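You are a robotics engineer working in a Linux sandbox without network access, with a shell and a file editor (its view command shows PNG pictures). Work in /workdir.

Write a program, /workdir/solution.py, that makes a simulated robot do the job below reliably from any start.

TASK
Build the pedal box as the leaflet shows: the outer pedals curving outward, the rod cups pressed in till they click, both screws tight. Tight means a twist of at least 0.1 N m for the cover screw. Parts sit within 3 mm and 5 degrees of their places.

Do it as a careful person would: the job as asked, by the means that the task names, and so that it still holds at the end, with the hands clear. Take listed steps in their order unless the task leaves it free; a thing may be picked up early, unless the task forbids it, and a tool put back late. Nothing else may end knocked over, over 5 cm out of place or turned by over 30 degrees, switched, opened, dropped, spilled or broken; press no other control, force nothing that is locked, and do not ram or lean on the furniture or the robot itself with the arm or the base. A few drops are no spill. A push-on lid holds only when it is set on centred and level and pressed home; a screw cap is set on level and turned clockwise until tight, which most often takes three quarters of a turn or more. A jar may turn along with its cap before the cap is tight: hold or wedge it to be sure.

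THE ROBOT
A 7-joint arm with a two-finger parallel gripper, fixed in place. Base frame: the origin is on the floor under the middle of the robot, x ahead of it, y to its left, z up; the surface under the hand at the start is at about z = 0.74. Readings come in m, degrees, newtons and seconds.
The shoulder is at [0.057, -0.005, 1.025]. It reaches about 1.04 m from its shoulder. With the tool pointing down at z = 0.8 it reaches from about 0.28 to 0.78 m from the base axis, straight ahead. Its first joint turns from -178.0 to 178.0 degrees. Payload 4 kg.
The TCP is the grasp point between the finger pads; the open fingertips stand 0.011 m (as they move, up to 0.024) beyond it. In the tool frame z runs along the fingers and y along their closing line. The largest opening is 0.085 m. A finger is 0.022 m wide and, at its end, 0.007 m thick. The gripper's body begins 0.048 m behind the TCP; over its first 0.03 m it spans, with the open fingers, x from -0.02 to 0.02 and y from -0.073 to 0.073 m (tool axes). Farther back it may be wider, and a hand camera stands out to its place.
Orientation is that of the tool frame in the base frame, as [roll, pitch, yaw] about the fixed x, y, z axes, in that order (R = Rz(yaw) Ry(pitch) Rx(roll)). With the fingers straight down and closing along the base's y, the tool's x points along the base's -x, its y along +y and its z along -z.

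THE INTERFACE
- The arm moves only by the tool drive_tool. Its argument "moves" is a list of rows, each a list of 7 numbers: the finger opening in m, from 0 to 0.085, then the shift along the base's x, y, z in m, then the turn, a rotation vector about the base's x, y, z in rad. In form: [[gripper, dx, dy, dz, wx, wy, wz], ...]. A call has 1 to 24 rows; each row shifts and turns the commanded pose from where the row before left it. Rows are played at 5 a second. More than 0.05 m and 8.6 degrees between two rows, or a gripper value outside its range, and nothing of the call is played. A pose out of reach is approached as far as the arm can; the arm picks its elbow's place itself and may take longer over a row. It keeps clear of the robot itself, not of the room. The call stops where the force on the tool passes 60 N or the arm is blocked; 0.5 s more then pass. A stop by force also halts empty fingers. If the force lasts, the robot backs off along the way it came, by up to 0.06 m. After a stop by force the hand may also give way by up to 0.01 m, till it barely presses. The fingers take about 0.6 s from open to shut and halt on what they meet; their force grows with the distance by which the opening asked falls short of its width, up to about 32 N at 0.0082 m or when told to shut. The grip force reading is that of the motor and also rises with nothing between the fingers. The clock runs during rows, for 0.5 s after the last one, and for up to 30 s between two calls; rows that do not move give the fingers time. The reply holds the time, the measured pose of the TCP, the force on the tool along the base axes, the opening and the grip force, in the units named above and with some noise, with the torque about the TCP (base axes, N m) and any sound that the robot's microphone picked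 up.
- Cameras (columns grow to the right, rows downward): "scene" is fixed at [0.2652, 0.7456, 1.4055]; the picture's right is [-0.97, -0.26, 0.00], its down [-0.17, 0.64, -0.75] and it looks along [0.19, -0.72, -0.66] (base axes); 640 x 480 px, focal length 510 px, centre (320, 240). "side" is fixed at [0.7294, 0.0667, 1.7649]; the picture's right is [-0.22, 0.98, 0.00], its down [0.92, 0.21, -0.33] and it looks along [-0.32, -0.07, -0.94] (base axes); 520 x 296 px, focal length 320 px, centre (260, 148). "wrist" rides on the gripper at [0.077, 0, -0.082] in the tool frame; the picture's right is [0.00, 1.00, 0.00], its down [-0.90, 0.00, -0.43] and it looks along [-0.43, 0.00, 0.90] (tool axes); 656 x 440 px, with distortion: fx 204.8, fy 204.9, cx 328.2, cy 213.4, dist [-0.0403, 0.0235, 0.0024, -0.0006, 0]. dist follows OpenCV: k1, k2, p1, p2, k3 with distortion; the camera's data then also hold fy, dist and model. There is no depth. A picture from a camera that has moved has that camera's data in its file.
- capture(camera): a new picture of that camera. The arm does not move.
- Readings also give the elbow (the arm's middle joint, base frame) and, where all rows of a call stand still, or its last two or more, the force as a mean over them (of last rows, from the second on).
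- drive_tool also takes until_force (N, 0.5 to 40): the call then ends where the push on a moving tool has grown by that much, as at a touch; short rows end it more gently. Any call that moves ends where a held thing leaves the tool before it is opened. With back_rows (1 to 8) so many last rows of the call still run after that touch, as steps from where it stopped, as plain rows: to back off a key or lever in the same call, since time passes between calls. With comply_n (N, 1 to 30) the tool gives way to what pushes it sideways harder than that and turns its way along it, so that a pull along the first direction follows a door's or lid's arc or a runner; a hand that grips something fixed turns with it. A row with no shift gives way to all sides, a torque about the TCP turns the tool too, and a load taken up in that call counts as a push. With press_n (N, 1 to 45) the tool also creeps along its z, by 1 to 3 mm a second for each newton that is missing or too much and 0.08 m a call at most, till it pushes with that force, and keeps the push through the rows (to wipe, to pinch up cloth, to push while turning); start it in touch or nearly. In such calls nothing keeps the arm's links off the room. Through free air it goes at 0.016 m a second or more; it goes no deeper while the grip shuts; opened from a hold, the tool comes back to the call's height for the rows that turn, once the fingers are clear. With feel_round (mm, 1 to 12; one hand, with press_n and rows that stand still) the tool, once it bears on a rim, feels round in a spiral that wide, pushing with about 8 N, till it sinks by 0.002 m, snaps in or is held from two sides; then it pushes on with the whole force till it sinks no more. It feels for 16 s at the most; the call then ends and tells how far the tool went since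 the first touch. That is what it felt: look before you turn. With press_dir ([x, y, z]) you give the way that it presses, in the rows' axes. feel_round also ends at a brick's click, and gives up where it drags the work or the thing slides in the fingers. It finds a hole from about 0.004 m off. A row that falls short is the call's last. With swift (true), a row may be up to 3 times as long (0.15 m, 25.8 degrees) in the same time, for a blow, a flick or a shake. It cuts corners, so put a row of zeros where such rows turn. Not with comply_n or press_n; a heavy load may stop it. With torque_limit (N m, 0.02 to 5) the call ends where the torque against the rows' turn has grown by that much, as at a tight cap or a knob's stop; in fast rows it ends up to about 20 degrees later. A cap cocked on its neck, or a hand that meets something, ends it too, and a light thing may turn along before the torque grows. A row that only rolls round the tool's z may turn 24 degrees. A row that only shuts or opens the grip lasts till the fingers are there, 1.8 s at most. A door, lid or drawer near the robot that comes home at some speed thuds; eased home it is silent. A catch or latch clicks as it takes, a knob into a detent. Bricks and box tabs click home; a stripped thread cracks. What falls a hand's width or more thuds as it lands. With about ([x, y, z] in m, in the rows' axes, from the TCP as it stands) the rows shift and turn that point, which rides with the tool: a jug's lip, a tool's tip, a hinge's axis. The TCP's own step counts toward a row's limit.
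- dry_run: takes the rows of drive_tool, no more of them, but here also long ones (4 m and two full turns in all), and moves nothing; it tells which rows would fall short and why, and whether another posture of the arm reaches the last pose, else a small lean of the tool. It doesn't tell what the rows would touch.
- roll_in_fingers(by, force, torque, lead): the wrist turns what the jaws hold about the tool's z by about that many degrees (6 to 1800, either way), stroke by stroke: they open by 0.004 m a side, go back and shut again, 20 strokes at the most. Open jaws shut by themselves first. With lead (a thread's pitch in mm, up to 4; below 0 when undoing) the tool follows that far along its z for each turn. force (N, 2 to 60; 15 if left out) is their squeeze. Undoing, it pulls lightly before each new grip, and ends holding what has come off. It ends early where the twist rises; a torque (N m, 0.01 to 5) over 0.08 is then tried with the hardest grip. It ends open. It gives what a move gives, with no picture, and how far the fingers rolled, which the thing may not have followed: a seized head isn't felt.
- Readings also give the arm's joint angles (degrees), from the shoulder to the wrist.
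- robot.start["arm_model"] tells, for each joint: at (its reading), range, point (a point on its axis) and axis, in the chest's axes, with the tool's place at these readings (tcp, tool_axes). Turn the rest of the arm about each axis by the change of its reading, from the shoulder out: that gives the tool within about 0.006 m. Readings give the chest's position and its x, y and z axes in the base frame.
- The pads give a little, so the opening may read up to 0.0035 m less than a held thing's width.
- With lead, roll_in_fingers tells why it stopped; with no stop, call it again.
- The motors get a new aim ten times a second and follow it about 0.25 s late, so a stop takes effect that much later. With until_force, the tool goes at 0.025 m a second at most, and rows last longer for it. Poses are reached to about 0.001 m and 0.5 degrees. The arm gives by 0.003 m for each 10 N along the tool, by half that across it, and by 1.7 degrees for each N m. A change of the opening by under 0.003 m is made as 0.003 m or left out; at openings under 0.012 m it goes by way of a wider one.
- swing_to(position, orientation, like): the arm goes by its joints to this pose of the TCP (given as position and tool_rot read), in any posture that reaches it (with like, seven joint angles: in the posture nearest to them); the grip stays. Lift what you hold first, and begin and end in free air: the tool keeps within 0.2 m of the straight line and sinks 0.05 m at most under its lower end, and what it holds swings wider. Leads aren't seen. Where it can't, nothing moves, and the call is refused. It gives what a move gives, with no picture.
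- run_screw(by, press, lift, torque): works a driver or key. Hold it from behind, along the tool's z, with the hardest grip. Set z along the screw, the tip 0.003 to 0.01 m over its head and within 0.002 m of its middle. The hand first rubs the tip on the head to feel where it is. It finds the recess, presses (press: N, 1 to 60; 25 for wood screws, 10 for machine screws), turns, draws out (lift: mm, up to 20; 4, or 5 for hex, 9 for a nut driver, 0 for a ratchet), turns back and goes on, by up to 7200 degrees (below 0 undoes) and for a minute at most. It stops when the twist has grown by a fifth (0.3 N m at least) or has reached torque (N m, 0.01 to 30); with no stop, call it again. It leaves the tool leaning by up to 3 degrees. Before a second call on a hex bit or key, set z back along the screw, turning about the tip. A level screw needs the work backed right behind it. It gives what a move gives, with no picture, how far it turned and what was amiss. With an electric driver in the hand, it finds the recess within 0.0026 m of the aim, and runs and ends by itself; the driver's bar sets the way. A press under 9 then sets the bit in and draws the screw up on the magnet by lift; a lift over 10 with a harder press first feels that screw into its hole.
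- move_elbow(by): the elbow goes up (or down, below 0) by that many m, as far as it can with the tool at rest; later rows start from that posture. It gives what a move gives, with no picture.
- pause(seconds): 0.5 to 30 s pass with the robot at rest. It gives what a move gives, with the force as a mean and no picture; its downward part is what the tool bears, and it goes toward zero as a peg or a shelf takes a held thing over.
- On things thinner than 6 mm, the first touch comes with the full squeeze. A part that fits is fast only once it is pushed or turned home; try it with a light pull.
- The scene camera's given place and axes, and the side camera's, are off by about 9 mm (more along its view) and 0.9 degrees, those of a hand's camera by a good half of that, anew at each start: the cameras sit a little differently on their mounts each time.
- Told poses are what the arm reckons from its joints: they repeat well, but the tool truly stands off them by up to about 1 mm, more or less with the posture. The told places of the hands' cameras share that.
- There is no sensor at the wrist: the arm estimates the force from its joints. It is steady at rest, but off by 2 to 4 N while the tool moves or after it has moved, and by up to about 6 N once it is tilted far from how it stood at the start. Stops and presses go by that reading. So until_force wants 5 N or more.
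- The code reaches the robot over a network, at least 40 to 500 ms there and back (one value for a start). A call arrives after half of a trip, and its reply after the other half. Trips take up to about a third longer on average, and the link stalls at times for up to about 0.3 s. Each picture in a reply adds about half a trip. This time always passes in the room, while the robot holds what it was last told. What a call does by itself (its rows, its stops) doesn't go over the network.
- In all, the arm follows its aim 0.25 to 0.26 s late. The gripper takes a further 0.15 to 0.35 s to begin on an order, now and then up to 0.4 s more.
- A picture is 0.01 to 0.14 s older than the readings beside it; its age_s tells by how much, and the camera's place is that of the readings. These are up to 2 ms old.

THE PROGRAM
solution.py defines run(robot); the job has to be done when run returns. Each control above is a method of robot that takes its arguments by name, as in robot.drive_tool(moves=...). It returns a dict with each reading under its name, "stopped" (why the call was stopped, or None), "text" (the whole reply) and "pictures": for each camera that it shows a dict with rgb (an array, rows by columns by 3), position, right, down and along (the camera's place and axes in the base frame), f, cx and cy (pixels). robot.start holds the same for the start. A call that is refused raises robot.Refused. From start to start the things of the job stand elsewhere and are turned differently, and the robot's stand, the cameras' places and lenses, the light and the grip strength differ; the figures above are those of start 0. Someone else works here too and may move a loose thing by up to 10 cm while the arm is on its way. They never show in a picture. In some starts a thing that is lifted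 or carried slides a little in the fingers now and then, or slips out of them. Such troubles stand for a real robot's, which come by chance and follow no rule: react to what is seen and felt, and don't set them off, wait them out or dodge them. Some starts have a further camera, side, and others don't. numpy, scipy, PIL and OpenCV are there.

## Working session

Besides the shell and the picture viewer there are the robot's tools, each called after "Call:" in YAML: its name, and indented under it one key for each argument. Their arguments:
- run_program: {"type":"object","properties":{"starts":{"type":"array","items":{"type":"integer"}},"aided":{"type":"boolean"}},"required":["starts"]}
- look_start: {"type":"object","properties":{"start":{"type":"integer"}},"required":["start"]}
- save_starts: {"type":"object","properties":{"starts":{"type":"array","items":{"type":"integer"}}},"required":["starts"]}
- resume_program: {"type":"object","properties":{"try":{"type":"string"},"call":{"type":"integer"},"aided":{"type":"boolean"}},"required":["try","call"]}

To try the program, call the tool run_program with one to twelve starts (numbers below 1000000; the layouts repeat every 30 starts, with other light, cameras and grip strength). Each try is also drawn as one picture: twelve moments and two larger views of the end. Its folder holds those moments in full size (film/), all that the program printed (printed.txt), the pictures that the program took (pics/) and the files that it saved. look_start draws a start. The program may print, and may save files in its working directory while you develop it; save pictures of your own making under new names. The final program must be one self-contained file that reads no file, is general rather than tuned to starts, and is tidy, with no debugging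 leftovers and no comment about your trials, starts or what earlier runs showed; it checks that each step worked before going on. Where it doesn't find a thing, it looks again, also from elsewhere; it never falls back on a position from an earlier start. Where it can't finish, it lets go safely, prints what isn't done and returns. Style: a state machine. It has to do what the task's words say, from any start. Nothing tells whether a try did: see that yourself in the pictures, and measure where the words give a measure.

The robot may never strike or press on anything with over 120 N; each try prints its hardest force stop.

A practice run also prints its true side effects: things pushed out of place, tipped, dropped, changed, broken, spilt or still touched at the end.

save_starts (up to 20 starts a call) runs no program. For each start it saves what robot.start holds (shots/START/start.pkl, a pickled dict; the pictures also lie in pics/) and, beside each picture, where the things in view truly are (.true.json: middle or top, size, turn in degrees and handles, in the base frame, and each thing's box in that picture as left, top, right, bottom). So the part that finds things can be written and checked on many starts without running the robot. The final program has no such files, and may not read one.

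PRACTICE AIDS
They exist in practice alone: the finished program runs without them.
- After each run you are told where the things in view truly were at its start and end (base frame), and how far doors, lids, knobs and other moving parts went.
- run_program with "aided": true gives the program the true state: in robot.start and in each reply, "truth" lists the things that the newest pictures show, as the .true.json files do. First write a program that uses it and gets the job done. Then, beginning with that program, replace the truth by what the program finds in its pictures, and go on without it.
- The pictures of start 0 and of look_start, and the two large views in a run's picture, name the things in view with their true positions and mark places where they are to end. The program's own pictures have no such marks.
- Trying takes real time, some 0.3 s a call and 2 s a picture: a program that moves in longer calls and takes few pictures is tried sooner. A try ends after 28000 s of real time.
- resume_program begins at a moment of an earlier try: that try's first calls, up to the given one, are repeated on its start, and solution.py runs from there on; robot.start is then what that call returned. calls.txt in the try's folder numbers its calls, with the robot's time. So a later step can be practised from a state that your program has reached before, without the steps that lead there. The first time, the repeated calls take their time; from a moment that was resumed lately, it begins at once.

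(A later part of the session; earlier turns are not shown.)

```bash
cd /workdir/dev; cat m5_world.py m6_plan.py
```

```text
# ---------------------------------------------------------------- the things and where they are

class Kind:
    """A sort of thing. The pads close along `across`, or across the z axis of a round thing, on its `contacts`,
    no lower than its `floor`, and then read within `reading` (all in mm). It lies on a table at `rest`."""

    def __init__(self, name, shape, family, width=0, reading=(0, 0), contacts=(), floor=-999, across=None,
                 rest=np.eye(4), leans=(0,), rolls=(0,)):
        self.name, self.shape, self.family = name, shape, family
        self.width, self.reading, self.contacts, self.floor = (np.array(v) / 1000 for v in (width, reading, contacts, floor))
        self.across, self.rest, self.leans, self.rolls = across, rest, leans, rolls
        self.round = across is None


def on_axis(*heights):
    return [(0, 0, z) for z in heights]


LEANS = (0, -20, 20, -35, 35, -45, -55)
BOX = Kind("box", box_shape(), "green", across=X)
BLOCK = Kind("parts block", Shape(block((-105, 105), (-18, 18), (0.5, 22), "wood")), "warm", across=Y)
COVER = Kind("cover", cover_shape(), "warm", 29, (25, 32), [(x, 0, z) for x in (-6, 6) for z in (36, 50)], 28, Y)
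PEDALS = [Kind(name, pedal_shape(bend), "warm", 18, (15, 20.5), [(0, y, 8) for y in (-48, -36)], 2.5, X, rolls=(0, -6, 6, -12, 12))
          for name, bend in (("soft pedal", -1), ("middle pedal", 0), ("sustain pedal", 1))]
DRIVER = Kind("screwdriver", driver_shape(), "green", 34, (28, 37), on_axis(148, 160),
              rest=axis_pose((0, 0, 0.0066), 0, 3.2), leans=(-55, -45))
FELT = Kind("felt", Shape(lathe(((0, 11), (18, 11)), "red")), "red", 22, (13, 23.5), on_axis(14, 16), 10.5,
            rest=axis_pose((0, 0, 0), 0, 90), leans=LEANS)
CUP = Kind("rod cup", cup_shape(), "black", 18, (9, 20), on_axis(11.5, 14), 1.0, rest=axis_pose((0, 0, 0.009), 0, 0), leans=LEANS)
SCREW = Kind("screw", screw_shape(), "steel", 10.5, (8, 12), on_axis(1.3), -9, rest=axis_pose((0, 0, 0.0052), 0, 8), leans=LEANS)
LARGE = [BOX, COVER, BLOCK, DRIVER, *PEDALS]
PARTS = [FELT, CUP, SCREW, COVER, *PEDALS]
COUNTS = {**dict.fromkeys(LARGE, 1), FELT: 3, CUP: 3, SCREW: 2}
LEAST_SCORE = 0.33
LOOSE_POSES = {FELT: ((90, 0), (0.007, 0.013)), CUP: (range(-90, 91, 30), (0.007, 0.026)), SCREW: ((8,), (0.003, 0.005))}

FELT_SEATS = [pose((x / 1000, -0.025, 0.010)) for x in LANES]
PEDAL_SEATS = [pose((x / 1000, 0.0175, 0.028)) for x in LANES]
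CUP_SEAT = pose((0, 0.058, 0.015))
COVER_SEAT = pose((0, 0, 0.056))
SCREW_SEATS = [pose((x, 0, 0.015)) for x in (-0.116, 0.116)]


class Thing:
    """One thing. Once it is built in, it rides on its `base` at the `seat`."""

    def __init__(self, kind, T):
        self.kind, self.shape = kind, kind.shape
        self.base, self.seat, self.own = None, None, T
        self.run_down = self.tight = False

    @property
    def T(self):
        return self.base.T @ self.own if self.base else self.own

    @T.setter
    def T(self, T):
        self.own = inv(self.base.T) @ T if self.base else T

    @property
    def middle(self):
        return apply(self.T, self.shape.middle)

    def build_in(self, base, seat, T):
        self.base, self.seat = base, seat
        self.T = T


class World:
    """What is on the bench."""

    def __init__(self):
        self.things = []
        self.clutter, self.beyond = np.zeros((1, 1), np.float32), None

    def all(self, *kinds):
        return [thing for thing in self.things if thing.kind in kinds]

    def one(self, kind):
        if not self.all(kind):
            raise Trouble(f"the {kind.name} is not to be seen")
        return self.all(kind)[0]

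    def loose(self, *kinds):
        return [thing for thing in self.all(*kinds) if not thing.base]

    def seated(self, base, seat):
        return next((thing for thing in self.things if thing.base is base and thing.seat is seat), None)

    def missing(self):
        return [kind.name for kind, count in COUNTS.items() if len(self.all(kind)) < count]

    def scene(self, *without, near=None):
        return [(thing.shape, thing.T) for thing in self.things if thing not in without
                and (near is None or np.linalg.norm(thing.middle - near.middle) < thing.shape.radius + near.shape.radius + 0.06)]

    def footprint(self, margin, *without):
        return cv2.dilate(relief(self.scene(*without), CELL), disc(margin)) > 0

    def within(self, cells, *kinds):
        """The loose things of some kinds that reach into a set of cells."""
        return [thing for thing in self.loose(*kinds) if relief([(thing.shape, thing.T)], CELL)[cells].any()]

    def around(self, thing, margin, *kinds):
        """The other loose things of some kinds that come within so many cells of a thing."""
        cells = cv2.dilate(relief([(thing.shape, thing.T)], CELL), disc(margin)) > 0
        return [other for other in self.within(cells, *kinds) if other is not thing]

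    def refit(self, thing, views, slack=FLAT, least=0.4, without=()):
        """Correct a thing's pose by the views, if they show it there."""
        T, support = fit(views, thing.shape, thing.T, slack, self.scene(thing, *without, near=thing))
        if support is None or support < least:
            return False
        thing.T = T
        return True

    def refit_box(self, views, *without):
        """Correct the box's pose, by the cover once that is on."""
        box = self.one(BOX)
        cover = self.seated(box, COVER_SEAT)
        if not cover:
            return self.refit(box, views, least=0.3, without=without)
        held = cover.own
        seen = self.refit(cover, views, without=without)
        box.T, cover.own = cover.T @ inv(held), held
        return seen

    def find_large(self, views, least):
        """Keep the large things that are where they were, and search for the others."""
        for thing in self.loose(*LARGE):
            close = nearest(views, thing.T, 8)
            if not (self.refit_box(close) if thing.kind is BOX else self.refit(thing, close, least=least + 0.12)):
                if thing.kind is BOX:
                    self.search(Survey(views), [BOX], least)
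                else:
                    self.things.remove(thing)
        survey = Survey(views)
        for kinds in ([BOX], [COVER], [BLOCK], [DRIVER], PEDALS):
            self.search(survey, [kind for kind in kinds if not self.all(kind)], least)

    def search(self, survey, kinds, least):
        known, found = self.all(*kinds), []
        riders = [thing for thing in self.things if known and thing.base]
        taken = self.footprint(2, *known, *riders)
        for kind in kinds:
            for T in survey.flat_guesses(kind.shape, kind.rest, kind.family, taken, 5):
                others = [(thing.shape, T @ inv(known[0].T) @ thing.T) for thing in riders]
                others += self.scene(*known, *riders, near=Thing(kind, T))
                T, support = fit(nearest(survey.views, T, 8), kind.shape, T, FLAT, others, reaches=(8, 4, 2))
                found.append((support or 0, Thing(kind, T)))
        for support, thing in sorted(found, key=lambda pair: -pair[0]):
            if known:
                known[0].T = thing.T
                return
            if support > least - 0.15 * (thing.kind in (BOX, BLOCK)) and not self.all(thing.kind) and all(
                    np.linalg.norm(thing.middle - other.middle) > 0.03 for other in self.all(*kinds)):
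                self.things.append(thing)

    def explain(self, survey, kind, place, *hints, without=()):
        """The pose of a small kind that best explains what is seen near a place, with a score for it."""
        guesses, fill = survey.round_guesses(kind.shape, kind.family, place, *LOOSE_POSES[kind])
        views = nearest(survey.views, guesses[0], 6)
        others, found = self.scene(*without, near=Thing(kind, guesses[0])), [(0, guesses[0])]
        for T in [*hints, *guesses[:4 if kind is SCREW else 9]] if fill > 0.3 else ():
            T, support = fit(views, kind.shape, *((T, TUMBLED) if kind is CUP else (resting(kind, T), FLAT)), others, reaches=(3, 2, 2))
            found.append(((support or 0) * fill * (1.3 if kind is FELT and T[2, 2] > 0.9 else 1), T))
        return max(found, key=lambda pair: pair[0])

    def confirm(self, thing, views):
        """Correct a loose thing's pose by close views; tells whether it is there."""
        if thing.kind in LARGE:
            return self.refit(thing, views)
        survey = Survey(views, self.scene(thing, *self.loose(*PEDALS), near=thing))
        score, T = self.explain(survey, thing.kind, thing.middle[:2], thing.T, without=[thing])
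        if score > LEAST_SCORE:
            thing.T = T
        return score > LEAST_SCORE

    def find_small(self, survey, kind, taken):
        """Search for the loose things of a small kind."""
        wanted = COUNTS[kind] - len(self.all(kind))
        places = survey.spots(kind.family, (0,) if kind is SCREW else (1, 2), taken | self.beyond, wanted + 5) if wanted else ()
        for score, T in sorted((self.explain(survey, kind, place) for place in places), key=lambda pair: -pair[0]):
            thing = Thing(kind, T)
            if DEBUG is not None: DEBUG.append((kind.name, score, thing.middle))
            if score > LEAST_SCORE and len(self.all(kind)) < COUNTS[kind] and all(
                    np.linalg.norm(thing.middle - other.middle) > 0.012 for other in self.all(kind)):
                self.things.append(thing)

    def take_stock(self, views):
        """Find all that is loose anew, and the clutter."""
        if views[0].camera.hue is None:
            tune_camera(views)
        self.things = [thing for thing in self.things if thing.base or thing.kind in LARGE]
        self.find_large(views, 0.5)
        survey = Survey(views, self.scene(*self.loose(*PEDALS)))
        self.beyond = survey.beyond()
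        for kind in (FELT, CUP):
            self.find_small(survey, kind, self.footprint(1, *self.all(*PEDALS)))
        survey = Survey(views, self.scene())
        self.clutter = survey.heights(survey.clutter(self.footprint(2), self.beyond))
        self.find_small(survey, SCREW, self.footprint(1) | (cv2.dilate(self.clutter, disc(2)) > 0))


DEBUG = None


def tune_camera(views):
    """Learn how the camera sees the table's colour, and how it sits on its mount."""
    camera = views[0].camera
    colours = np.concatenate([view.bench_colours() for view in views])
    camera.hue = densest(np.log(colours / colours[:, 1:2]), 0.02)
    for least in (0.3, 0.45):
        rough = World()
        rough.find_large(views, least)
        calibrate(camera, views, [(thing.shape, thing.T) for thing in (rough.one(BOX), *rough.all(COVER, *PEDALS))])


def resting(kind, T):
    """A round thing's pose, set down so that it just touches the table."""
    return shifted(T, (TABLE - apply(T, kind.shape.corners)[:, 2].min()) * Z)


# ---------------------------------------------------------------- planning

MARGINS = (0, 2, 4, 8, 14)
CRAMPING = (math.inf, 14, 5, 2, 0.6, 0)
CRUISE = 0.075
FLATTEST = -0.55
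OPEN_SEATS = {CUP: PEDAL_SEATS[1] @ CUP_SEAT, SCREW: pose((0.116, 0, 0.085))}


@lru_cache(maxsize=None)
def hand_points(opening_mm):
    return hand_shape(opening_mm).cloud(lambda p: 0.0025 if p[2] > -0.02 else 0.005 if p[2] > -0.09 else 0.014)


class Room:
    """Heights of the clutter and of a scene, widened by each of the MARGINS (mm)."""

    def __init__(self, scene, clutter):
        heights = relief(scene, 0.001)
        heights = np.maximum(heights, cv2.resize(clutter, heights.shape[::-1], interpolation=cv2.INTER_NEAREST))
        widened = [cv2.dilate(heights, disc(margin)) for margin in MARGINS]
        self.levels = np.stack([h + (h > 0) * np.float32(margin / 3000) for h, margin in zip(widened, MARGINS)], axis=-1)

    def gaps(self, points):
        """How far points are above what lies under them, for each margin."""
        cells = np.clip(((points[..., :2] - CORNER) * 1000 + 0.5).astype(int), 0, np.array(self.levels.shape[:2]) - 1)
        return points[..., 2:] - TABLE - self.levels[cells[..., 0], cells[..., 1]]

    def rise(self, points):
        """How far points have to rise to travel freely."""
        return max(TABLE + CRUISE - points[:, 2].min(), 0.012 - self.gaps(points)[:, -1].min())

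    def cramping(self, T, opening):
        """A price for how near the hand comes to anything; its body has to keep farther off than its fingers."""
        points = hand_points(round(opening * 1000))
        gaps, fingers = self.gaps(apply(T, points)), points[:, 2] > -0.06
        clear = (gaps[fingers].min(axis=0) > 0).sum(), (gaps[~fingers].min(axis=0) > 0.004).sum()
        return CRAMPING[max(0, min(clear[0], clear[1] - (clear[1] < len(MARGINS))))]

    def above(self, T, points):
        """The pose straight over T from which the tool's `points` travel freely."""
        return shifted(T, max(0, self.rise(apply(T, points))) * Z)


@dataclass
class Move:
    """A way to carry a thing: the tool's pose and opening to take it, its pose in the tool, and where it goes."""
    thing: Thing
    grasp: np.ndarray
    opening: float
    hold: np.ndarray
    goal: np.ndarray
    goals: list
    taking: float
    cost: float


def seat_poses(kind, T):
    """The poses in which a thing fills the seat T, as goals that cost nothing."""
    return [(0, T @ pose(R=rot(Z, yaw))) for yaw in range(0, 360, 15 if kind.round else 180 if kind is COVER else 360)]


def feet_zone(box, margin):
    """The cells under the feet of the fitted pedals."""
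    local = apply(inv(box.T), bench_grid(CELL, TABLE))
    return (np.abs(local[..., 0]) < 0.1 + margin) & (local[..., 1] < 0) & (local[..., 1] > -0.15 - margin)


class Planner:
    """Finds ways to take one thing and to set it down."""

    def __init__(self, world, arm, thing):
        self.world, self.arm, self.thing, self.kind = world, arm, thing, thing.kind
        self.room = Room(world.scene(thing), world.clutter)
        self.release = self.kind.width + 0.005

    def strain(self, T, *openings):
        """A price for having the hand at T."""
        if T[2, 2] > FLATTEST or math.isinf(cramping := max(self.room.cramping(T, opening) for opening in openings)):
            return math.inf
        posture = self.arm.kinematics.best(shifted(T, CRUISE * Z), T)
        if not posture:
            return math.inf
        return cramping + posture[0] + np.abs(posture[1] - self.arm.joints).max() / 400

    def approaches(self, T):
        """Axes of the tool whose pads would close on the thing at T, each with a price."""
        if not self.kind.round:
            yaws = heading(T[:3, :3] @ self.kind.across) + np.array([-90, 90])
        else:
            yaws = range(0, 360, 15) if abs(T[2, 2]) > 0.9 else heading(T[:3, 2]) + np.array([0, 180])
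        return [(abs(roll) / 2, hand_axes(yaw, lean) @ rot(X, roll))
                for yaw in yaws for lean in self.kind.leans for roll in self.kind.rolls]

    def squared(self, T, closing):
        """The thing's pose once pads that close along `closing` have lined it up."""
        if self.kind.round:
            x = unit(np.cross(closing, T[:3, 2]))
            R = np.array([x, closing, np.cross(x, closing)]).T
        else:
            across = T[:3, :3] @ self.kind.across
            R = Rotation.from_rotvec(np.cross(across, closing * np.sign(across @ closing))).as_matrix() @ T[:3, :3]
        middle = self.kind.contacts.mean(axis=0)
        return pose(apply(T, middle) - R @ middle, R)

    def seat_pads(self, T, R, opening):
        """Where the TCP should be, with the tool's axes R, for the pads to cover the contacts best; and a price."""
        tip, contacts = fingertip(self.kind.width), apply(T, self.kind.contacts)
        x, z = (v.ravel() for v in np.meshgrid(np.arange(-0.01, 0.0101, 0.0005), np.arange(tip - 0.02, tip, 0.0005)))
        places = contacts.mean(axis=0) - np.outer(x, R[:, 0]) - np.outer(z, R[:, 2])
        local = (contacts - places[:, None]) @ R
        depth = np.minimum(0.011 - np.abs(local[..., 0]), tip - local[..., 2]).min(axis=1)
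        tips = places[:, None] + [R @ (u, side * (opening / 2 + v), tip) for u in (-0.011, 0, 0.011) for v in (0, 0.0075) for side in (-1, 1)]
        clear = (self.room.gaps(tips).min(axis=1) > 0.0007).sum(axis=1)
        price = np.maximum(0, 0.006 - depth) ** 2 * 1.2e5 + np.abs(x) * 20 + (tip - z) * 10
        price[(depth < 0.0012) | (apply(inv(T), tips)[..., 2].min(axis=1) < self.kind.floor)] = math.inf
        k = np.argmin(price + np.array(CRAMPING)[clear])
        return places[k], price[k]

    def best(self, T, goals, ends=None):
        """The cheapest Move from T to one of the goals, which are pairs of a price and a pose; or None."""
        ends, best, least = {} if ends is None else ends, None, math.inf
        ups = np.array([goal[2, :3] for _, goal in goals])
        for price, R in self.approaches(T) if goals else ():
            held = self.squared(T, R[:, 1])
            if (ups @ held[:3, :3].T @ R[:, 2]).min() > FLATTEST:
                continue
            for gap, fee in ((0.005, 0), (0.0025, 1.5)):
                opening = self.kind.width + 2 * gap
                place, shallow = self.seat_pads(held, R, opening)
                grasp, taking = pose(place, R), price + fee + shallow
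                if taking >= least or (taking := taking + self.strain(grasp, opening, self.kind.width)) >= least:
                    continue
                hold = inv(grasp) @ held
                key = (hold.round(3) + 0).tobytes()
                if key not in ends:
                    ends[key] = self.end(hold, goals)
                placing, goal = ends[key]
                if taking + placing < least:
                    least = taking + placing
                    best = Move(self.thing, grasp, opening, hold, goal, goals, taking, least)
        return best

    def end(self, hold, goals):
        """The cheapest of the goals for a thing that is held so, with its price."""
        least, choice = math.inf, None
        for price, goal in sorted(goals, key=lambda goal: goal[0]):
            tool = goal @ inv(hold)
            price += 3 * max(0, tool[2, 2] + 0.95) + 10 * max(0, tool[2, 2] + 0.8) * (tool[2, 0] < 0)
            if price < least and (price := price + self.strain(tool, self.release, self.kind.width)) < least:
                least, choice = price, goal
        return least, choice

    def sites(self):
        """Goals on the bare table, clear of the pedals' feet, from which the thing can go on to its seat."""
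        world, kind = self.world, self.kind
        small = kind not in LARGE
        taken = world.footprint(0, self.thing) | (world.clutter > 0) | world.beyond | feet_zone(world.one(BOX), 0.01 * small)
        space = np.pad(ndimage.distance_transform_edt(np.pad(~taken, 1))[1:-1, 1:-1] * CELL, 90)
        outline = apply(kind.rest, kind.shape.cloud(lambda _: 0.012))[:, :2]
        outline = np.unique((outline / 0.008).round(), axis=0) * 0.008
        cells = np.argwhere(~taken[::4, ::4]) * 4
        places = CORNER + cells * CELL
        penalty = 0.03 * np.linalg.norm(places - self.thing.T[:2, 3], axis=1) + 0.3 * np.maximum(0, np.linalg.norm(places, axis=1) - 0.7)
        goals = []
        for yaw in range(0, 360, 20 if small else 10):
            offsets = (outline @ rot(Z, yaw)[:2, :2].T / CELL).round().astype(int) + 90
            gaps = space[cells[:, :1] + offsets[:, 0], cells[:, 1:] + offsets[:, 1]].min(axis=1)
            scores = np.where(gaps > 0.007, np.minimum(gaps, 0.04 if small else 0.025) - penalty, -np.inf)
            for _ in range(4):
                k = scores.argmax()
                if np.isfinite(scores[k]):
                    goals.append((100 * (0.04 - scores[k]), flat_pose(*places[k], yaw) @ kind.rest))
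                    scores[np.linalg.norm(places - places[k], axis=1) < 0.07] = -np.inf
        if kind not in OPEN_SEATS:
            return goals
        seats, ends = seat_poses(kind, world.one(BOX).T @ OPEN_SEATS[kind]), {}
        return [(price + onward.cost, goal @ pose(R=rot(Z, spin))) for price, goal in goals
                if (onward := self.best(goal, seats, ends)) for spin in (0, 180)]
```

```bash
cd /workdir/dev; cat m7_arm.py m8_hand.py m9_job.py
```

```text
# ---------------------------------------------------------------- moving the arm

class Arm:
    """The robot's moves and its latest readings."""

    def __init__(self, robot):
        self.robot, self.kinematics, self.camera = robot, Kinematics(robot.start), Camera()
        self.note(robot.start)
        self.grip = min(self.opening, 0.085)

    def note(self, reply):
        self.reply = reply
        self.T = pose(reply["position"], Rotation.from_euler("xyz", reply["tool_rot"], degrees=True).as_matrix())
        self.joints, self.opening = np.array(reply["joint angles"]), reply["gripper_width"]

    def look(self):
        self.note(self.robot.pause(seconds=0.5))
        return View(self.camera, self.robot.capture(camera="wrist")["pictures"]["wrist"], self.T, self.opening)

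    def drive(self, steps, **options):
        """Play rows of shifts and turns; tells whether all of them were played."""
        rows = [[self.grip, *map(float, step)] for step in steps]
        for k in range(0, len(rows), 24):
            self.note(self.robot.drive_tool(moves=rows[k:k + 24], **options))
            if self.reply["stopped"] or "out of reach" in self.reply["text"]:
                return False
        return True

    def move(self, T, step=0.025, **options):
        """Go straight to a pose; tells whether nothing stopped the tool."""
        way = np.r_[T[:3, 3] - self.T[:3, 3], turn_between(self.T, T)]
        count = math.ceil(max(np.linalg.norm(way[:3]) / step, np.linalg.norm(way[3:]) / 0.1, 1e-3))
        return self.drive([way / count] * count, **options)

    def settle(self, T):
        """Go carefully to a pose in free air, and trim what is left over."""
        for _ in range(3):
            way = np.linalg.norm(T[:3, 3] - self.T[:3, 3])
            if way < 0.0003 and np.linalg.norm(turn_between(self.T, T)) < 0.003:
                return
            if not (self.move(T, 0.005, until_force=9) if way > 0.002 else self.move(T)):
                raise Trouble(f"the hand was stopped short of its aim ({self.reply['stopped'] or 'out of reach'})")

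        self.grip = opening
        self.drive(np.zeros((2, 6)))

    def press(self, force):
        """Push straight down for a moment."""
        self.drive(np.zeros((8, 6)), press_n=force, press_dir=[0, 0, -1])

    def swing(self, T, joints):
        angles = Rotation.from_matrix(T[:3, :3]).as_euler("xyz", degrees=True)
        try:
            self.note(self.robot.swing_to(position=T[:3, 3].tolist(), orientation=angles.tolist(), like=joints.tolist()))
        except self.robot.Refused:
            self.move(T)
        if self.reply["stopped"] or np.linalg.norm(self.T[:3, 3] - T[:3, 3]) > 0.02:
            raise Trouble(f"the arm was stopped on its way ({self.reply['stopped'] or 'out of reach'})")

    def travel(self, T, joints, room, points):
        """Swing to a pose by the joints, raising the shoulder as far as it takes to keep `points` of the tool clear."""
        def route(lift, step):
            up = np.eye(7)[1] * lift
            corners = [self.joints, self.joints - up, joints - up, joints]
            return np.concatenate([np.linspace(a, b, math.ceil(np.abs(b - a).max() / step) + 1)[1:]
                                   for a, b in zip(corners, corners[1:])] + [[joints]])

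        def shortfall(lift):
            _, _, places, axes = self.kinematics.forward(route(lift, 4))
            return max(room.rise(points @ R.T + place) for place, R in zip(places, axes))

        stations = route(min((0, 4, 8, 14, 22, 32), key=lambda lift: max(shortfall(lift), 0.008) + lift * 1e-4), 50)[:-2]
        for q, place, R in zip(stations, *self.kinematics.forward(stations)[2:]):
            self.swing(pose(place, R), q)
        self.swing(T, joints)


# ---------------------------------------------------------------- handling things

LOOKOUTS = [(0.44, 0.46, 270, 0), (0.50, 0.30, 270, 25), (0.40, 0.12, 270, -10), (0.52, -0.05, 270, 0),
            (0.46, -0.2, 180, -10), (0.46, 0.03, 180, -10), (0.46, 0.26, 180, -10), (0.46, 0.48, 190, -10),
            (0.66, 0.46, 190, -20), (0.70, 0.24, 180, -20), (0.72, 0.02, 180, -20), (0.70, -0.2, 170, -20),
            (0.50, -0.14, 90, 30), (0.42, 0.1, 90, 0), (0.52, 0.32, 90, 0), (0.52, 0.08, 150, -45)]
EYE = np.array([0.077, 0, -0.082])
JUST_TAKEN = (0.002, 0.0003, 0.0007, 0.01, 0.04, 0.01)
CARRIED = (0.001, 0.0003, 0.001, 0.01, 0.04, 0.01)
SETTLED = (0.002, 0.002, 0.001, 0.02, 0.02, 0.03)
PROBES = [0 * X] + [0.0013 * level(a) for a in (0, 180, 90, 270)] + [0.0023 * level(a) for a in (45, 225, 135, 315, 0, 180, 90, 270)]
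# Heights over a seat (m): where a part is sure to be clear of it, where it counts as in, and where it is let go.
ENTRIES = {FELT: (0.008, 0.002, 0), CUP: (0.012, 0.0065, 0), SCREW: (0.013, 0.003, 0.0105), COVER: (0.014, 0.003, 0),
           **dict.fromkeys(PEDALS, (0.031, 0.003, 0))}


class Hand:
    """Looks at things, takes them and sets them down, keeping the world up to date."""

    def __init__(self, arm, world):
        self.arm, self.world = arm, world
        self.load = None

    @property
    def room(self):
        return Room(self.world.scene(self.load and self.load.thing), self.world.clutter)

    @property
    def points(self):
        """The hand and its load, in the tool's frame."""
        points = hand_points(round(max(self.arm.opening, 0.01) * 1000))
        return np.r_[points, apply(self.load.hold, self.load.thing.shape.cloud(lambda _: 0.01))] if self.load else points

    def check_load(self):
        if self.load and self.arm.opening < self.load.thing.kind.reading[0]:
            name, self.load = self.load.thing.kind.name, None
            raise Trouble(f"the {name} is not between the fingers")

    def lift(self):
        top = self.room.above(self.arm.T, self.points)
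        self.arm.move(top, 0.012)
        self.check_load()

    def hover(self, T, *onward):
        """Go to the place straight over T from which the hand travels freely."""
        room, points = self.room, self.points
        top = room.above(T, points)
        posture = self.arm.kinematics.best(top, T, *onward) or self.arm.kinematics.best(top)
        if not posture:
            raise Trouble("a place is out of reach")
        self.arm.travel(top, posture[1], room, points)
        self.check_load()

    def look(self):
        view = self.arm.look()
        self.check_load()
        return view

    def look_round(self, T, span, count):
        """Views from beside and then from over T, leaving out the load."""
        room, points, views = self.room, self.points, []
        side = unit(T[:3, 1] * (1, 1, 0))
        stands = [room.above(shifted(T, span * way), points) for way in (side, -side, np.cross(Z, side), np.cross(side, Z))]
        stands = sorted((stand for stand in stands if self.arm.kinematics.best(stand)), key=lambda stand: round(stand[2, 3] / 0.04))
        for stand in (*stands[:count - 1], T):
            self.hover(stand)
            views.append(self.look())
        return views

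    def survey(self, shift):
        """Views of the whole bench, the first from where the hand is."""
        views = [self.look()] if self.world.things else []
        self.arm.set_grip(0.085)
        for x, y, yaw, lean in LOOKOUTS:
            R = hand_axes(yaw, lean)
            T = pose((x, y, 1.02) + shift - R @ EYE, R)
            if posture := self.arm.kinematics.best(T):
                self.arm.travel(T, posture[1], Room(self.world.scene(), np.full((1, 1), 0.1, np.float32)), self.points)
                views.append(self.look())
        return views

    def take(self, move):
        """Look closely at a thing, grip it and lift it."""
        arm, world, thing = self.arm, self.world, move.thing
        arm.set_grip(thing.kind.width + 0.03)
        views = self.look_round(move.grasp, 0.06, 3)
        for other in world.around(thing, 25, BOX, COVER, *PEDALS):
            world.refit_box(views) if other.kind is BOX else world.refit(other, views)
        if not world.confirm(thing, views):
            raise Trouble(f"the {thing.kind.name} is not where it was seen")
        move = Planner(world, arm, thing).best(thing.T, move.goals)
        if not move:
            raise Trouble(f"the {thing.kind.name} cannot be gripped as it lies")
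        arm.set_grip(move.opening)
        self.hover(move.grasp)
        arm.settle(move.grasp)
        arm.set_grip(0)
        if not thing.kind.reading[0] < arm.opening < thing.kind.reading[1]:
            arm.set_grip(move.opening)
            raise Trouble(f"the fingers did not close on the {thing.kind.name}")
        self.load = move
        self.lift()
        self.study_load(self.look(), JUST_TAKEN)

    def study_load(self, view, slack):
        """Correct how the load sits in the fingers."""
        load, side = self.load, unit(view.tool[:3, 1] * (1, 1, 0))
        load.thing.T = view.tool @ load.hold
        T, support = fit([view], load.thing.shape, load.thing.T, slack, self.world.scene(load.thing),
                         np.array([np.cross(side, Z), side, Z]).T)
        if support is not None and support > 0.3:
            load.thing.T, load.hold = T, inv(view.tool) @ T

    def let_go(self):
        load, self.load = self.load, None
        load.thing.T = self.arm.T @ load.hold
        self.arm.set_grip(load.thing.kind.width + 0.005)
        self.lift()

    def lower(self, tool, beyond):
        """Go down to a pose, or at most `beyond` it, till the load touches; gives how high over it the tool ended."""
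        self.arm.move(shifted(tool, -beyond * Z), 0.002, until_force=6)
        self.check_load()
        return self.arm.T[2, 3] - tool[2, 3]

    def put_down(self, goal):
        """Lay the load on the table."""
        load, thing = self.load, self.load.thing
        self.hover(goal @ inv(load.hold))
        self.study_load(self.look(), CARRIED)
        tool = goal @ inv(load.hold)
        self.arm.settle(shifted(tool, 0.006 * Z))
        self.lower(tool, 0.002)
        self.let_go()
        thing.T = goal

    def put_back(self):
        """Return the load to where it was taken from."""
        self.lift()
        self.hover(self.load.grasp)
        self.lower(self.load.grasp, 0)
        self.let_go()

    def find_box(self, tool):
        """Come over a pose of the tool at the box, and correct the box's pose and the load's."""
        load = self.load
        views = self.look_round(tool, 0.12 if load and load.thing.kind is COVER else 0.06, 2)
        if not self.world.refit_box([view.without(load.thing.shape, view.tool @ load.hold) if load else view for view in views], load and load.thing):
            raise Trouble("the box is not where it was seen")
        if load:
            self.study_load(views[-1], CARRIED)
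        return views

    def put_in(self, base, seat, planned):
        """Set the load into a seat; `planned` is the pose of the base for which its goal was chosen."""
        arm, load, thing = self.arm, self.load, self.load.thing
        clear, home, _ = ENTRIES[thing.kind]
        goal = inv(planned) @ load.goal
        self.find_box(base.T @ goal @ inv(load.hold))
        for probe in PROBES:
            tool = shifted(base.T @ goal @ inv(load.hold), base.T[:3, :3] @ probe)
            arm.move(shifted(arm.T, max(0, tool[2, 3] + clear - arm.T[2, 3]) * Z))
            arm.settle(shifted(tool, clear * Z))
            if self.lower(tool, 0.003 * (thing.kind is not SCREW)) < home and (thing.kind is not CUP or self.click()):
                break
        else:
            raise Trouble(f"the {thing.kind.name} does not go into its seat")
        self.let_go()
        thing.build_in(base, seat, base.T @ (pose(seat[:3, 3], goal[:3, :3])))

    def click(self):
        """Press the load down, a little harder each time, till it is heard to snap in."""
        for force in (18, 22, 26):
            self.arm.press(force)
            if "snap" in self.arm.reply["text"]:
                return True
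        return False


# ---------------------------------------------------------------- the job as a state machine

PATIENCE = 12
FEET_MARGINS = {CUP: 0.028, SCREW: 0.028, **dict.fromkeys((COVER, *PEDALS), 0.006)}


def cheapest(moves):
    return min(filter(None, moves), key=lambda move: move.cost, default=None)


class Job:
    """Each state does one step and gives the next state. Any Trouble leads to `recover`."""

    def __init__(self, robot):
        self.arm, self.world = Arm(robot), World()
        self.hand = Hand(self.arm, self.world)
        self.troubles = 0

    def run(self):
        state = self.survey
        while state:
            try:
                state = state()
            except Trouble as trouble:
                print(f"{state.__name__}: {trouble}")
                self.troubles += 1
                state = self.recover

    def survey(self):
        self.world.take_stock(self.hand.survey(0.025 * bool(self.troubles) * level(137 * self.troubles)))
        if self.world.missing():
            raise Trouble("not seen: " + ", ".join(self.world.missing()))
        return self.next_step

    def recover(self):
        if self.hand.load:
            self.hand.put_back()
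        self.hand.lift()
        return self.survey if self.troubles < PATIENCE else None

    def next_step(self):
        """The first step of the leaflet that is not done."""
        world = self.world
        for state, kinds in ((self.fit_felt, [FELT]), (self.fit_pedal, PEDALS), (self.fit_cup, [CUP]), (self.fit_cover, [COVER])):
            if world.loose(*kinds):
                return state
        return self.fit_screw if world.loose(SCREW) else None

    def fit_felt(self):
        box = self.world.one(BOX)
        seat = next(seat for seat in FELT_SEATS if not self.world.seated(box, seat))
        return self.supply([(felt, box, seat) for felt in self.world.loose(FELT)])

    def fit_pedal(self):
        """First clear the place of the feet and what lies on the pedals."""
        world, box = self.world, self.world.one(BOX)
        pedals = world.loose(*PEDALS)
        in_way = [thing for kind, margin in FEET_MARGINS.items() for thing in world.within(feet_zone(box, margin), kind)]
        riding = [cup for cup in world.loose(CUP) if world.around(cup, 1, *PEDALS)
                  and (cup.middle[2] > TABLE + 0.0115 or 0.3 < abs(cup.T[2, 2]) < 0.9)]
        if move := self.parking([thing for thing in in_way + riding if thing not in pedals]):
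            return self.park(move)
        if len(in_way) == 1 and in_way[0] in pedals:
            pedals = in_way
        elif in_way:
            return self.park(self.parking(in_way) or self.parking(self.neighbours(in_way)))
        return self.supply([(pedal, box, PEDAL_SEATS[PEDALS.index(pedal.kind)]) for pedal in pedals])

    def fit_cup(self):
        pedal = next(pedal for pedal in self.world.all(*PEDALS) if not self.world.seated(pedal, CUP_SEAT))
        return self.supply([(cup, pedal, CUP_SEAT) for cup in self.world.loose(CUP)])

    def fit_cover(self):
        return self.supply([(self.world.one(COVER), self.world.one(BOX), COVER_SEAT)])

    def fit_screw(self):
        cover = self.world.one(COVER)
        seat = next(seat for seat in SCREW_SEATS if not self.world.seated(cover, seat))
        return self.supply([(screw, cover, seat) for screw in self.world.loose(SCREW)])

    def supply(self, choices):
        """Set one of the things into its seat, or else bring one to a place from which that can be done."""
        things = [thing for thing, _, _ in choices]
        move = cheapest(Planner(self.world, self.arm, thing).best(
            thing.T, seat_poses(thing.kind, shifted(base.T @ seat, ENTRIES[thing.kind][2] * Z))) for thing, base, seat in choices)
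        if not move or move.taking > 7:
            detour = self.parking(things)
            if detour and (not move or detour.taking < move.taking - 4):
                return self.park(detour)
        if not move:
            return self.park(self.parking(self.neighbours(things)))
        _, base, seat = choices[things.index(move.thing)]
        self.build_in(move, base, seat)
        return self.next_step

    def neighbours(self, things):
        return list({id(other): other for thing in things for other in self.world.around(thing, 20, *PARTS)}.values())

    def parking(self, things):
        """The cheapest Move of one of the things to a free place."""
        planners = (Planner(self.world, self.arm, thing) for thing in things)
        return cheapest(planner.best(planner.thing.T, planner.sites()) for planner in planners)

    def park(self, move):
        if not move:
            raise Trouble("no way to grip the next part was found")
        self.hand.take(move)
        self.hand.put_down(self.hand.load.goal)
        return self.next_step

    def build_in(self, move, base, seat):
        planned = base.T
        self.hand.take(move)
        self.hand.put_in(base, seat, planned)


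def run(robot):
    Job(robot).run()
```

```bash
cd /workdir/dev; cat lib.py sim.py t3.py wrap.py c2.py t.py
```

```text
import os
os.environ['OMP_NUM_THREADS']=os.environ['OPENBLAS_NUM_THREADS']='1'
import sys,pickle,glob,time
D=os.path.dirname(os.path.abspath(__file__))
for f in sorted(glob.glob(D+'/m[0-9]*_*.py')): exec(compile(open(f).read(),f,'exec'))
exec(open(D+'/ex.py').read()); cv2.setNumThreads(0)
np.set_printoptions(precision=4,suppress=True,linewidth=160)
def load(f): return pickle.load(open(f,'rb'))
def readlog(d):
    out=[]
    with open(glob.glob(f'{D}/../runs/{d}')[-1]+'/log.pkl','rb') as f:
        while True:
            try: out.append(pickle.load(f))
            except Exception: return out
def survey(st,cal=True):
    cam=Camera(); f=f'{D}/../runs/020_start{st}/survey.pkl'
    if os.path.exists(f): s,rs=load(f)
    else:
        L=readlog(f'02[12]_start{st}'); s=L[0][2]; rs=[dict(r,arm=L[i-1][2]) for i,(n,k,r) in enumerate(L) if n=='capture']
    V=[View(cam,r['pictures']['wrist'],Tof(r['arm']),r['arm']['gripper_width']) for r in rs]
    f=f'{D}/../tmp/cal{st}.pkl'
    if cal and os.path.exists(f): cam.correction,cam.hue=load(f)
    truth={}
    for r in rs:
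        for t in r['truth']: truth[(t['name'],tuple(t['centre']))]=t
    return s,cam,V,list(truth.values())
KN={k.name:k for k in COUNTS}
def world_of(st):
    th,cl,be=load(f'{D}/../tmp/world{st}.pkl'); w=World(); w.things=[Thing(KN[n],T) for n,T in th]; w.clutter,w.beyond=cl,be; return w
def pmap(f,xs):
    import multiprocessing as mp
    with mp.get_context('fork').Pool(2) as p:
        for r in p.imap(f,xs): print(r,flush=True)
def hmap(w,txt=''):
    H=np.maximum(w.clutter,relief(w.scene(),CELL)); im=cv2.applyColorMap((np.sqrt(H/.28)*255).astype(np.uint8),cv2.COLORMAP_TURBO); im[w.beyond&(H==0)]=90
    im=im.copy(); cv2.putText(im,str(txt),(5,25),0,.8,(255,255,255),2); return im
def tpose(t):
    T=flat_pose(*t['centre'][:2],t['yaw']); n=t['name']
    if n=='pedal box': return T@pose((0,-.02,0))
    if n.endswith('pedal'): return T@pose(({'sustain':-.0055,'soft':.0055,'sostenuto':0}[n.split()[0]],.05,0))
    if 'driver' in n: return lying(apply(T,[.101,0,.0066]),t['yaw'],3.2)
    return T
KD={'parts block':BLOCK,'pedal box':BOX,'pedal box cover':COVER,'felt buffer':FELT,'sustain pedal':PEDALS[2],'soft pedal':PEDALS[0],'sostenuto pedal':PEDALS[1],'cross screwdriver':DRIVER,'rod cup':CUP,'cover screw':SCREW}
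SH={k:v.shape for k,v in KD.items() if v not in (CUP,SCREW)}
def draw(v,scene,k=3,crop=True,pad=12):
    im=cv2.resize(v.rgb[:,:,::-1],None,fx=k,fy=k,interpolation=cv2.INTER_CUBIC); P=[]
    for i,(sh,T) in enumerate(scene):
        e=Edges(v,sh,T,scene[:i]+scene[i+1:])
        if not len(e.points): continue
        e.search(T,2); px=v.project(apply(T,e.points)); m=e.misses(apply(T,e.points))
        if i==0: P=px
        for p,f,d in zip(px,e.found,m): cv2.circle(im,tuple(((p+.5)*k-.5).round().astype(int).tolist()),1 if k>3 else 0,(0,255,0) if f and abs(d)<1 else (255,0,255),-1)
    if crop and len(P):
        a=np.maximum(0,(P.min(0)-pad)*k).astype(int); b=((P.max(0)+pad)*k).astype(int); im=im[a[1]:b[1],a[0]:b[0]]
    return im
def sheet(ims,w=1500,name='a'):
    rows=[[]]
    for im in ims:
        if rows[-1] and sum(i.shape[1]+2 for i in rows[-1])+im.shape[1]>w: rows.append([])
        rows[-1].append(im[:,:w])
    out=[]
    for r in rows:
        h=max(i.shape[0] for i in r); r=np.hstack([cv2.copyMakeBorder(i,0,h-i.shape[0]+2,0,2,0) for i in r]); out.append(cv2.copyMakeBorder(r,0,0,0,max(0,w+4-r.shape[1]),0)[:,:w+4])
    cv2.imwrite(f'{D}/../tmp/{name}.png',np.vstack(out))
def diff(T,T0): return np.round((T[:3,3]-T0[:3,3])*1000,1),np.round(np.degrees(turn_between(T0,T)),1)
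def cam21():
    x,Mt=load(f'{D}/../runs/004_start21/he.pkl'); cam=Camera(); cam.correction=twist_pose(x); cam.mount=Mt; cam.hue=np.array([.865,1,1.105]); return cam
def vload(f,cam):
    r=load(f'{D}/../runs/{f}.pkl'); return View(cam,r['pictures']['wrist'],r['arm']['gripper_width'])

def compare(w,truth):
    out=[]
    for n,k in KD.items():
        ts=[t for t in truth if t['name']==n]
        for th in w.all(k):
            if k.round and k is not DRIVER: d=min((th.middle-t['centre'] for t in ts),key=np.linalg.norm)
            else: d=th.T[:3,3]-tpose(ts[0])[:3,3]
            if k is FELT and abs(th.T[2,2])<.9: out.append('felt lying')
            if np.linalg.norm(d[:2])>(.005 if k in (BLOCK,DRIVER) else .003): out.append(f'{k.name} {np.round(d*1000).astype(int).tolist()}')
    return out,w.missing()
from lib import *
def yl(T): return f'{round(heading(T[:3,1])-90)%360},{round(math.degrees(math.asin(-T[2,0])))}'+(f',r{round(math.degrees(math.asin(T[2,1])))}' if abs(T[2,1])>.03 else '')
class R: start=load('../shots/0/start.pkl')
class S(Job):
    def park(s,m):
        if not m: raise Trouble('stuck '+str([(t.kind.name,t.middle.round(3).tolist()) for t in s.world.loose(*PARTS)][:4]))
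        s.out.append(f'P{m.thing.kind.name[:4]}:{m.taking:.0f}'+(f'({yl(m.grasp)})' if m.taking>7 else '')); m.thing.T=m.goal
        if len(s.out)>30: raise Trouble('loop')
        return s.next_step
    def build_in(s,m,base,seat):
        s.out.append(f'{m.thing.kind.name[:4]}:{m.taking:.0f}/{m.cost-m.taking:.0f}'+(f'({yl(m.grasp)})' if m.taking>7 else '')); m.thing.build_in(base,seat,pose((base.T@seat)[:3,3],m.goal[:3,:3]))
def one(st):
    j=S(R); j.world=world_of(st); j.out=[]; t=time.time(); state=j.next_step
    try:
        while state: state=state()
        d=j.world.one(DRIVER); m=Planner(j.world,j.arm,d).best(d.T,seat_poses(DRIVER,j.world.one(BOX).T@pose((.116,0,.076)))); j.out.append(f'drv:{m.taking:.0f}({yl(m.grasp)})' if m else 'DRV NONE')
    except Trouble as e: j.out.append(f'TROUBLE {state.__name__} {e}')
    cv2.imwrite(f'../tmp/sim{st}.png',hmap(j.world,st))
    return f'{st} {time.time()-t:.0f}s '+' '.join(j.out)
if __name__=='__main__': pmap(one,[int(a) for a in sys.argv[1:]] or range(30))
from lib import *
class A: pass
def desc(m):
    if not m: return None
    def yl(T): return round(heading(T[:3,1])-90)%360, round(math.degrees(math.asin(-T[2,0]))), round(math.degrees(math.asin(T[2,1])))
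    return f'c{m.cost:.1f} g{yl(m.grasp)} w{m.opening*1000:.0f} e{yl(m.goal@inv(m.hold))} h{np.round(m.hold[:3,3]*1000,1)}'
st=int(sys.argv[1]); w=world_of(st); a=A(); s=load('../shots/0/start.pkl'); a.kinematics=Kinematics(s); a.joints=np.array(s['joint angles'])
box=w.one(BOX)
for th in w.things:
    k=th.kind
    if k in (BOX,BLOCK): continue
    seat=box.T@(FELT_SEATS[0] if k is FELT else PEDAL_SEATS[PEDALS.index(k)] if k in PEDALS else PEDAL_SEATS[1]@CUP_SEAT if k is CUP else COVER_SEAT if k is COVER else COVER_SEAT@SCREW_SEATS[0]@pose((0,0,.0105)) if k is SCREW else pose((.116,0,.076)))
    t=time.time(); p=Planner(w,a,th); m=p.best(th.T,seat_poses(k,seat)); print(k.name,desc(m),f'{time.time()-t:.1f}s')
    if k is not DRIVER: t=time.time(); g=p.sites(seat); t1=time.time(); m=p.best(th.T,g); print('   park',len(g),desc(m),m and m.goal[:2,3],f'{t1-t:.1f} {time.time()-t1:.1f}s')


# ================================================================ development wrapper
import pickle, time, sys, traceback


class Proxy:
    def __init__(s, robot):
        s.r, s.start, s.Refused, s.n = robot, robot.start, robot.Refused, 0
        s.f = open('log.pkl', 'wb'); pickle.dump(('start', {}, robot.start), s.f)

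    def __getattr__(s, name):
        def call(**kw):
            s.n += 1
            try:
                r = getattr(s.r, name)(**kw)
            except s.Refused as e:
                pickle.dump((name, kw, str(e)), s.f); s.f.flush(); print(f'  [{s.n}] refused {name}: {str(e)[:80]}', file=DBG)
                raise
            pickle.dump((name, kw, r), s.f); s.f.flush()
            if name == 'capture': s.truth = r.get('truth')
            return r
        return call
DBG=sys.stdout
LOOKOUTS=[(0.50,0.32,1.00,270,25),(0.52,-0.03,1.02,270,0),(0.50,-0.2,1.02,180,-20),(0.50,0.03,1.02,180,-20),(0.50,0.26,1.02,180,-20),(0.50,0.48,1.02,190,-20),
 (0.66,0.46,1.03,190,-20),(0.70,0.24,1.03,180,-20),(0.72,0.02,1.03,180,-20),(0.70,-0.2,1.03,170,-20),(0.52,-0.14,1.0,90,30),(0.52,0.2,1.02,90,0),(0.52,0.08,1.03,150,-45)]
def run(robot):
    p=Proxy(robot); a=Arm(p); room=Room([],np.full((4,4),0.10,np.float32)); out=[]
    for x,y,z,yaw,lean in LOOKOUTS:
        R=hand_axes(yaw,lean); T=pose(np.array([x,y,z])-R@[0.077,0,-0.082],R)
        a.travel(T,a.kinematics.best(T)[1],room,hand_points(85)); a.look()
from lib import *
import lib
def one(st):
    mode=sys.argv[1]; lib.DEBUG=[]
    s,cam,V,truth=survey(st,cal=mode!='cal'); w=world_of(st) if mode=='small' else World(); t0=time.time()
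    w.take_stock(V)
    pickle.dump((cam.correction,cam.hue),open(f'../tmp/cal{st}.pkl','wb'))
    pickle.dump(([(t.kind.name,t.T) for t in w.things],w.clutter,w.beyond),open(f'../tmp/world{st}.pkl','wb'))
    o=''
    for k in (FELT,CUP,SCREW):
        ts=[t['centre'] for t in truth if KD.get(t['name']) is k]; c=[(sc,[np.linalg.norm(m-t) for t in ts]) for n,sc,m in lib.DEBUG if n==k.name]
        o+=f" {min(max([sc for sc,d in c if d[i]<.008]+[0]) for i in range(len(ts))):.2f}/{max([sc for sc,d in c if min(d)>.014]+[0]):.2f}"
    c=compare(w,truth)
    return f'{st} {time.time()-t0:.0f}s{o} {c if c[0] or c[1] else ""}'
sts=[int(a) for a in sys.argv[2:]] or range(30)
pmap(one,sts)
for k in range(2): sheet([cv2.resize(hmap(world_of(st),st),None,fx=.95,fy=.95) for st in range(15*k,15*k+15)],1620,'ab'[k])
```

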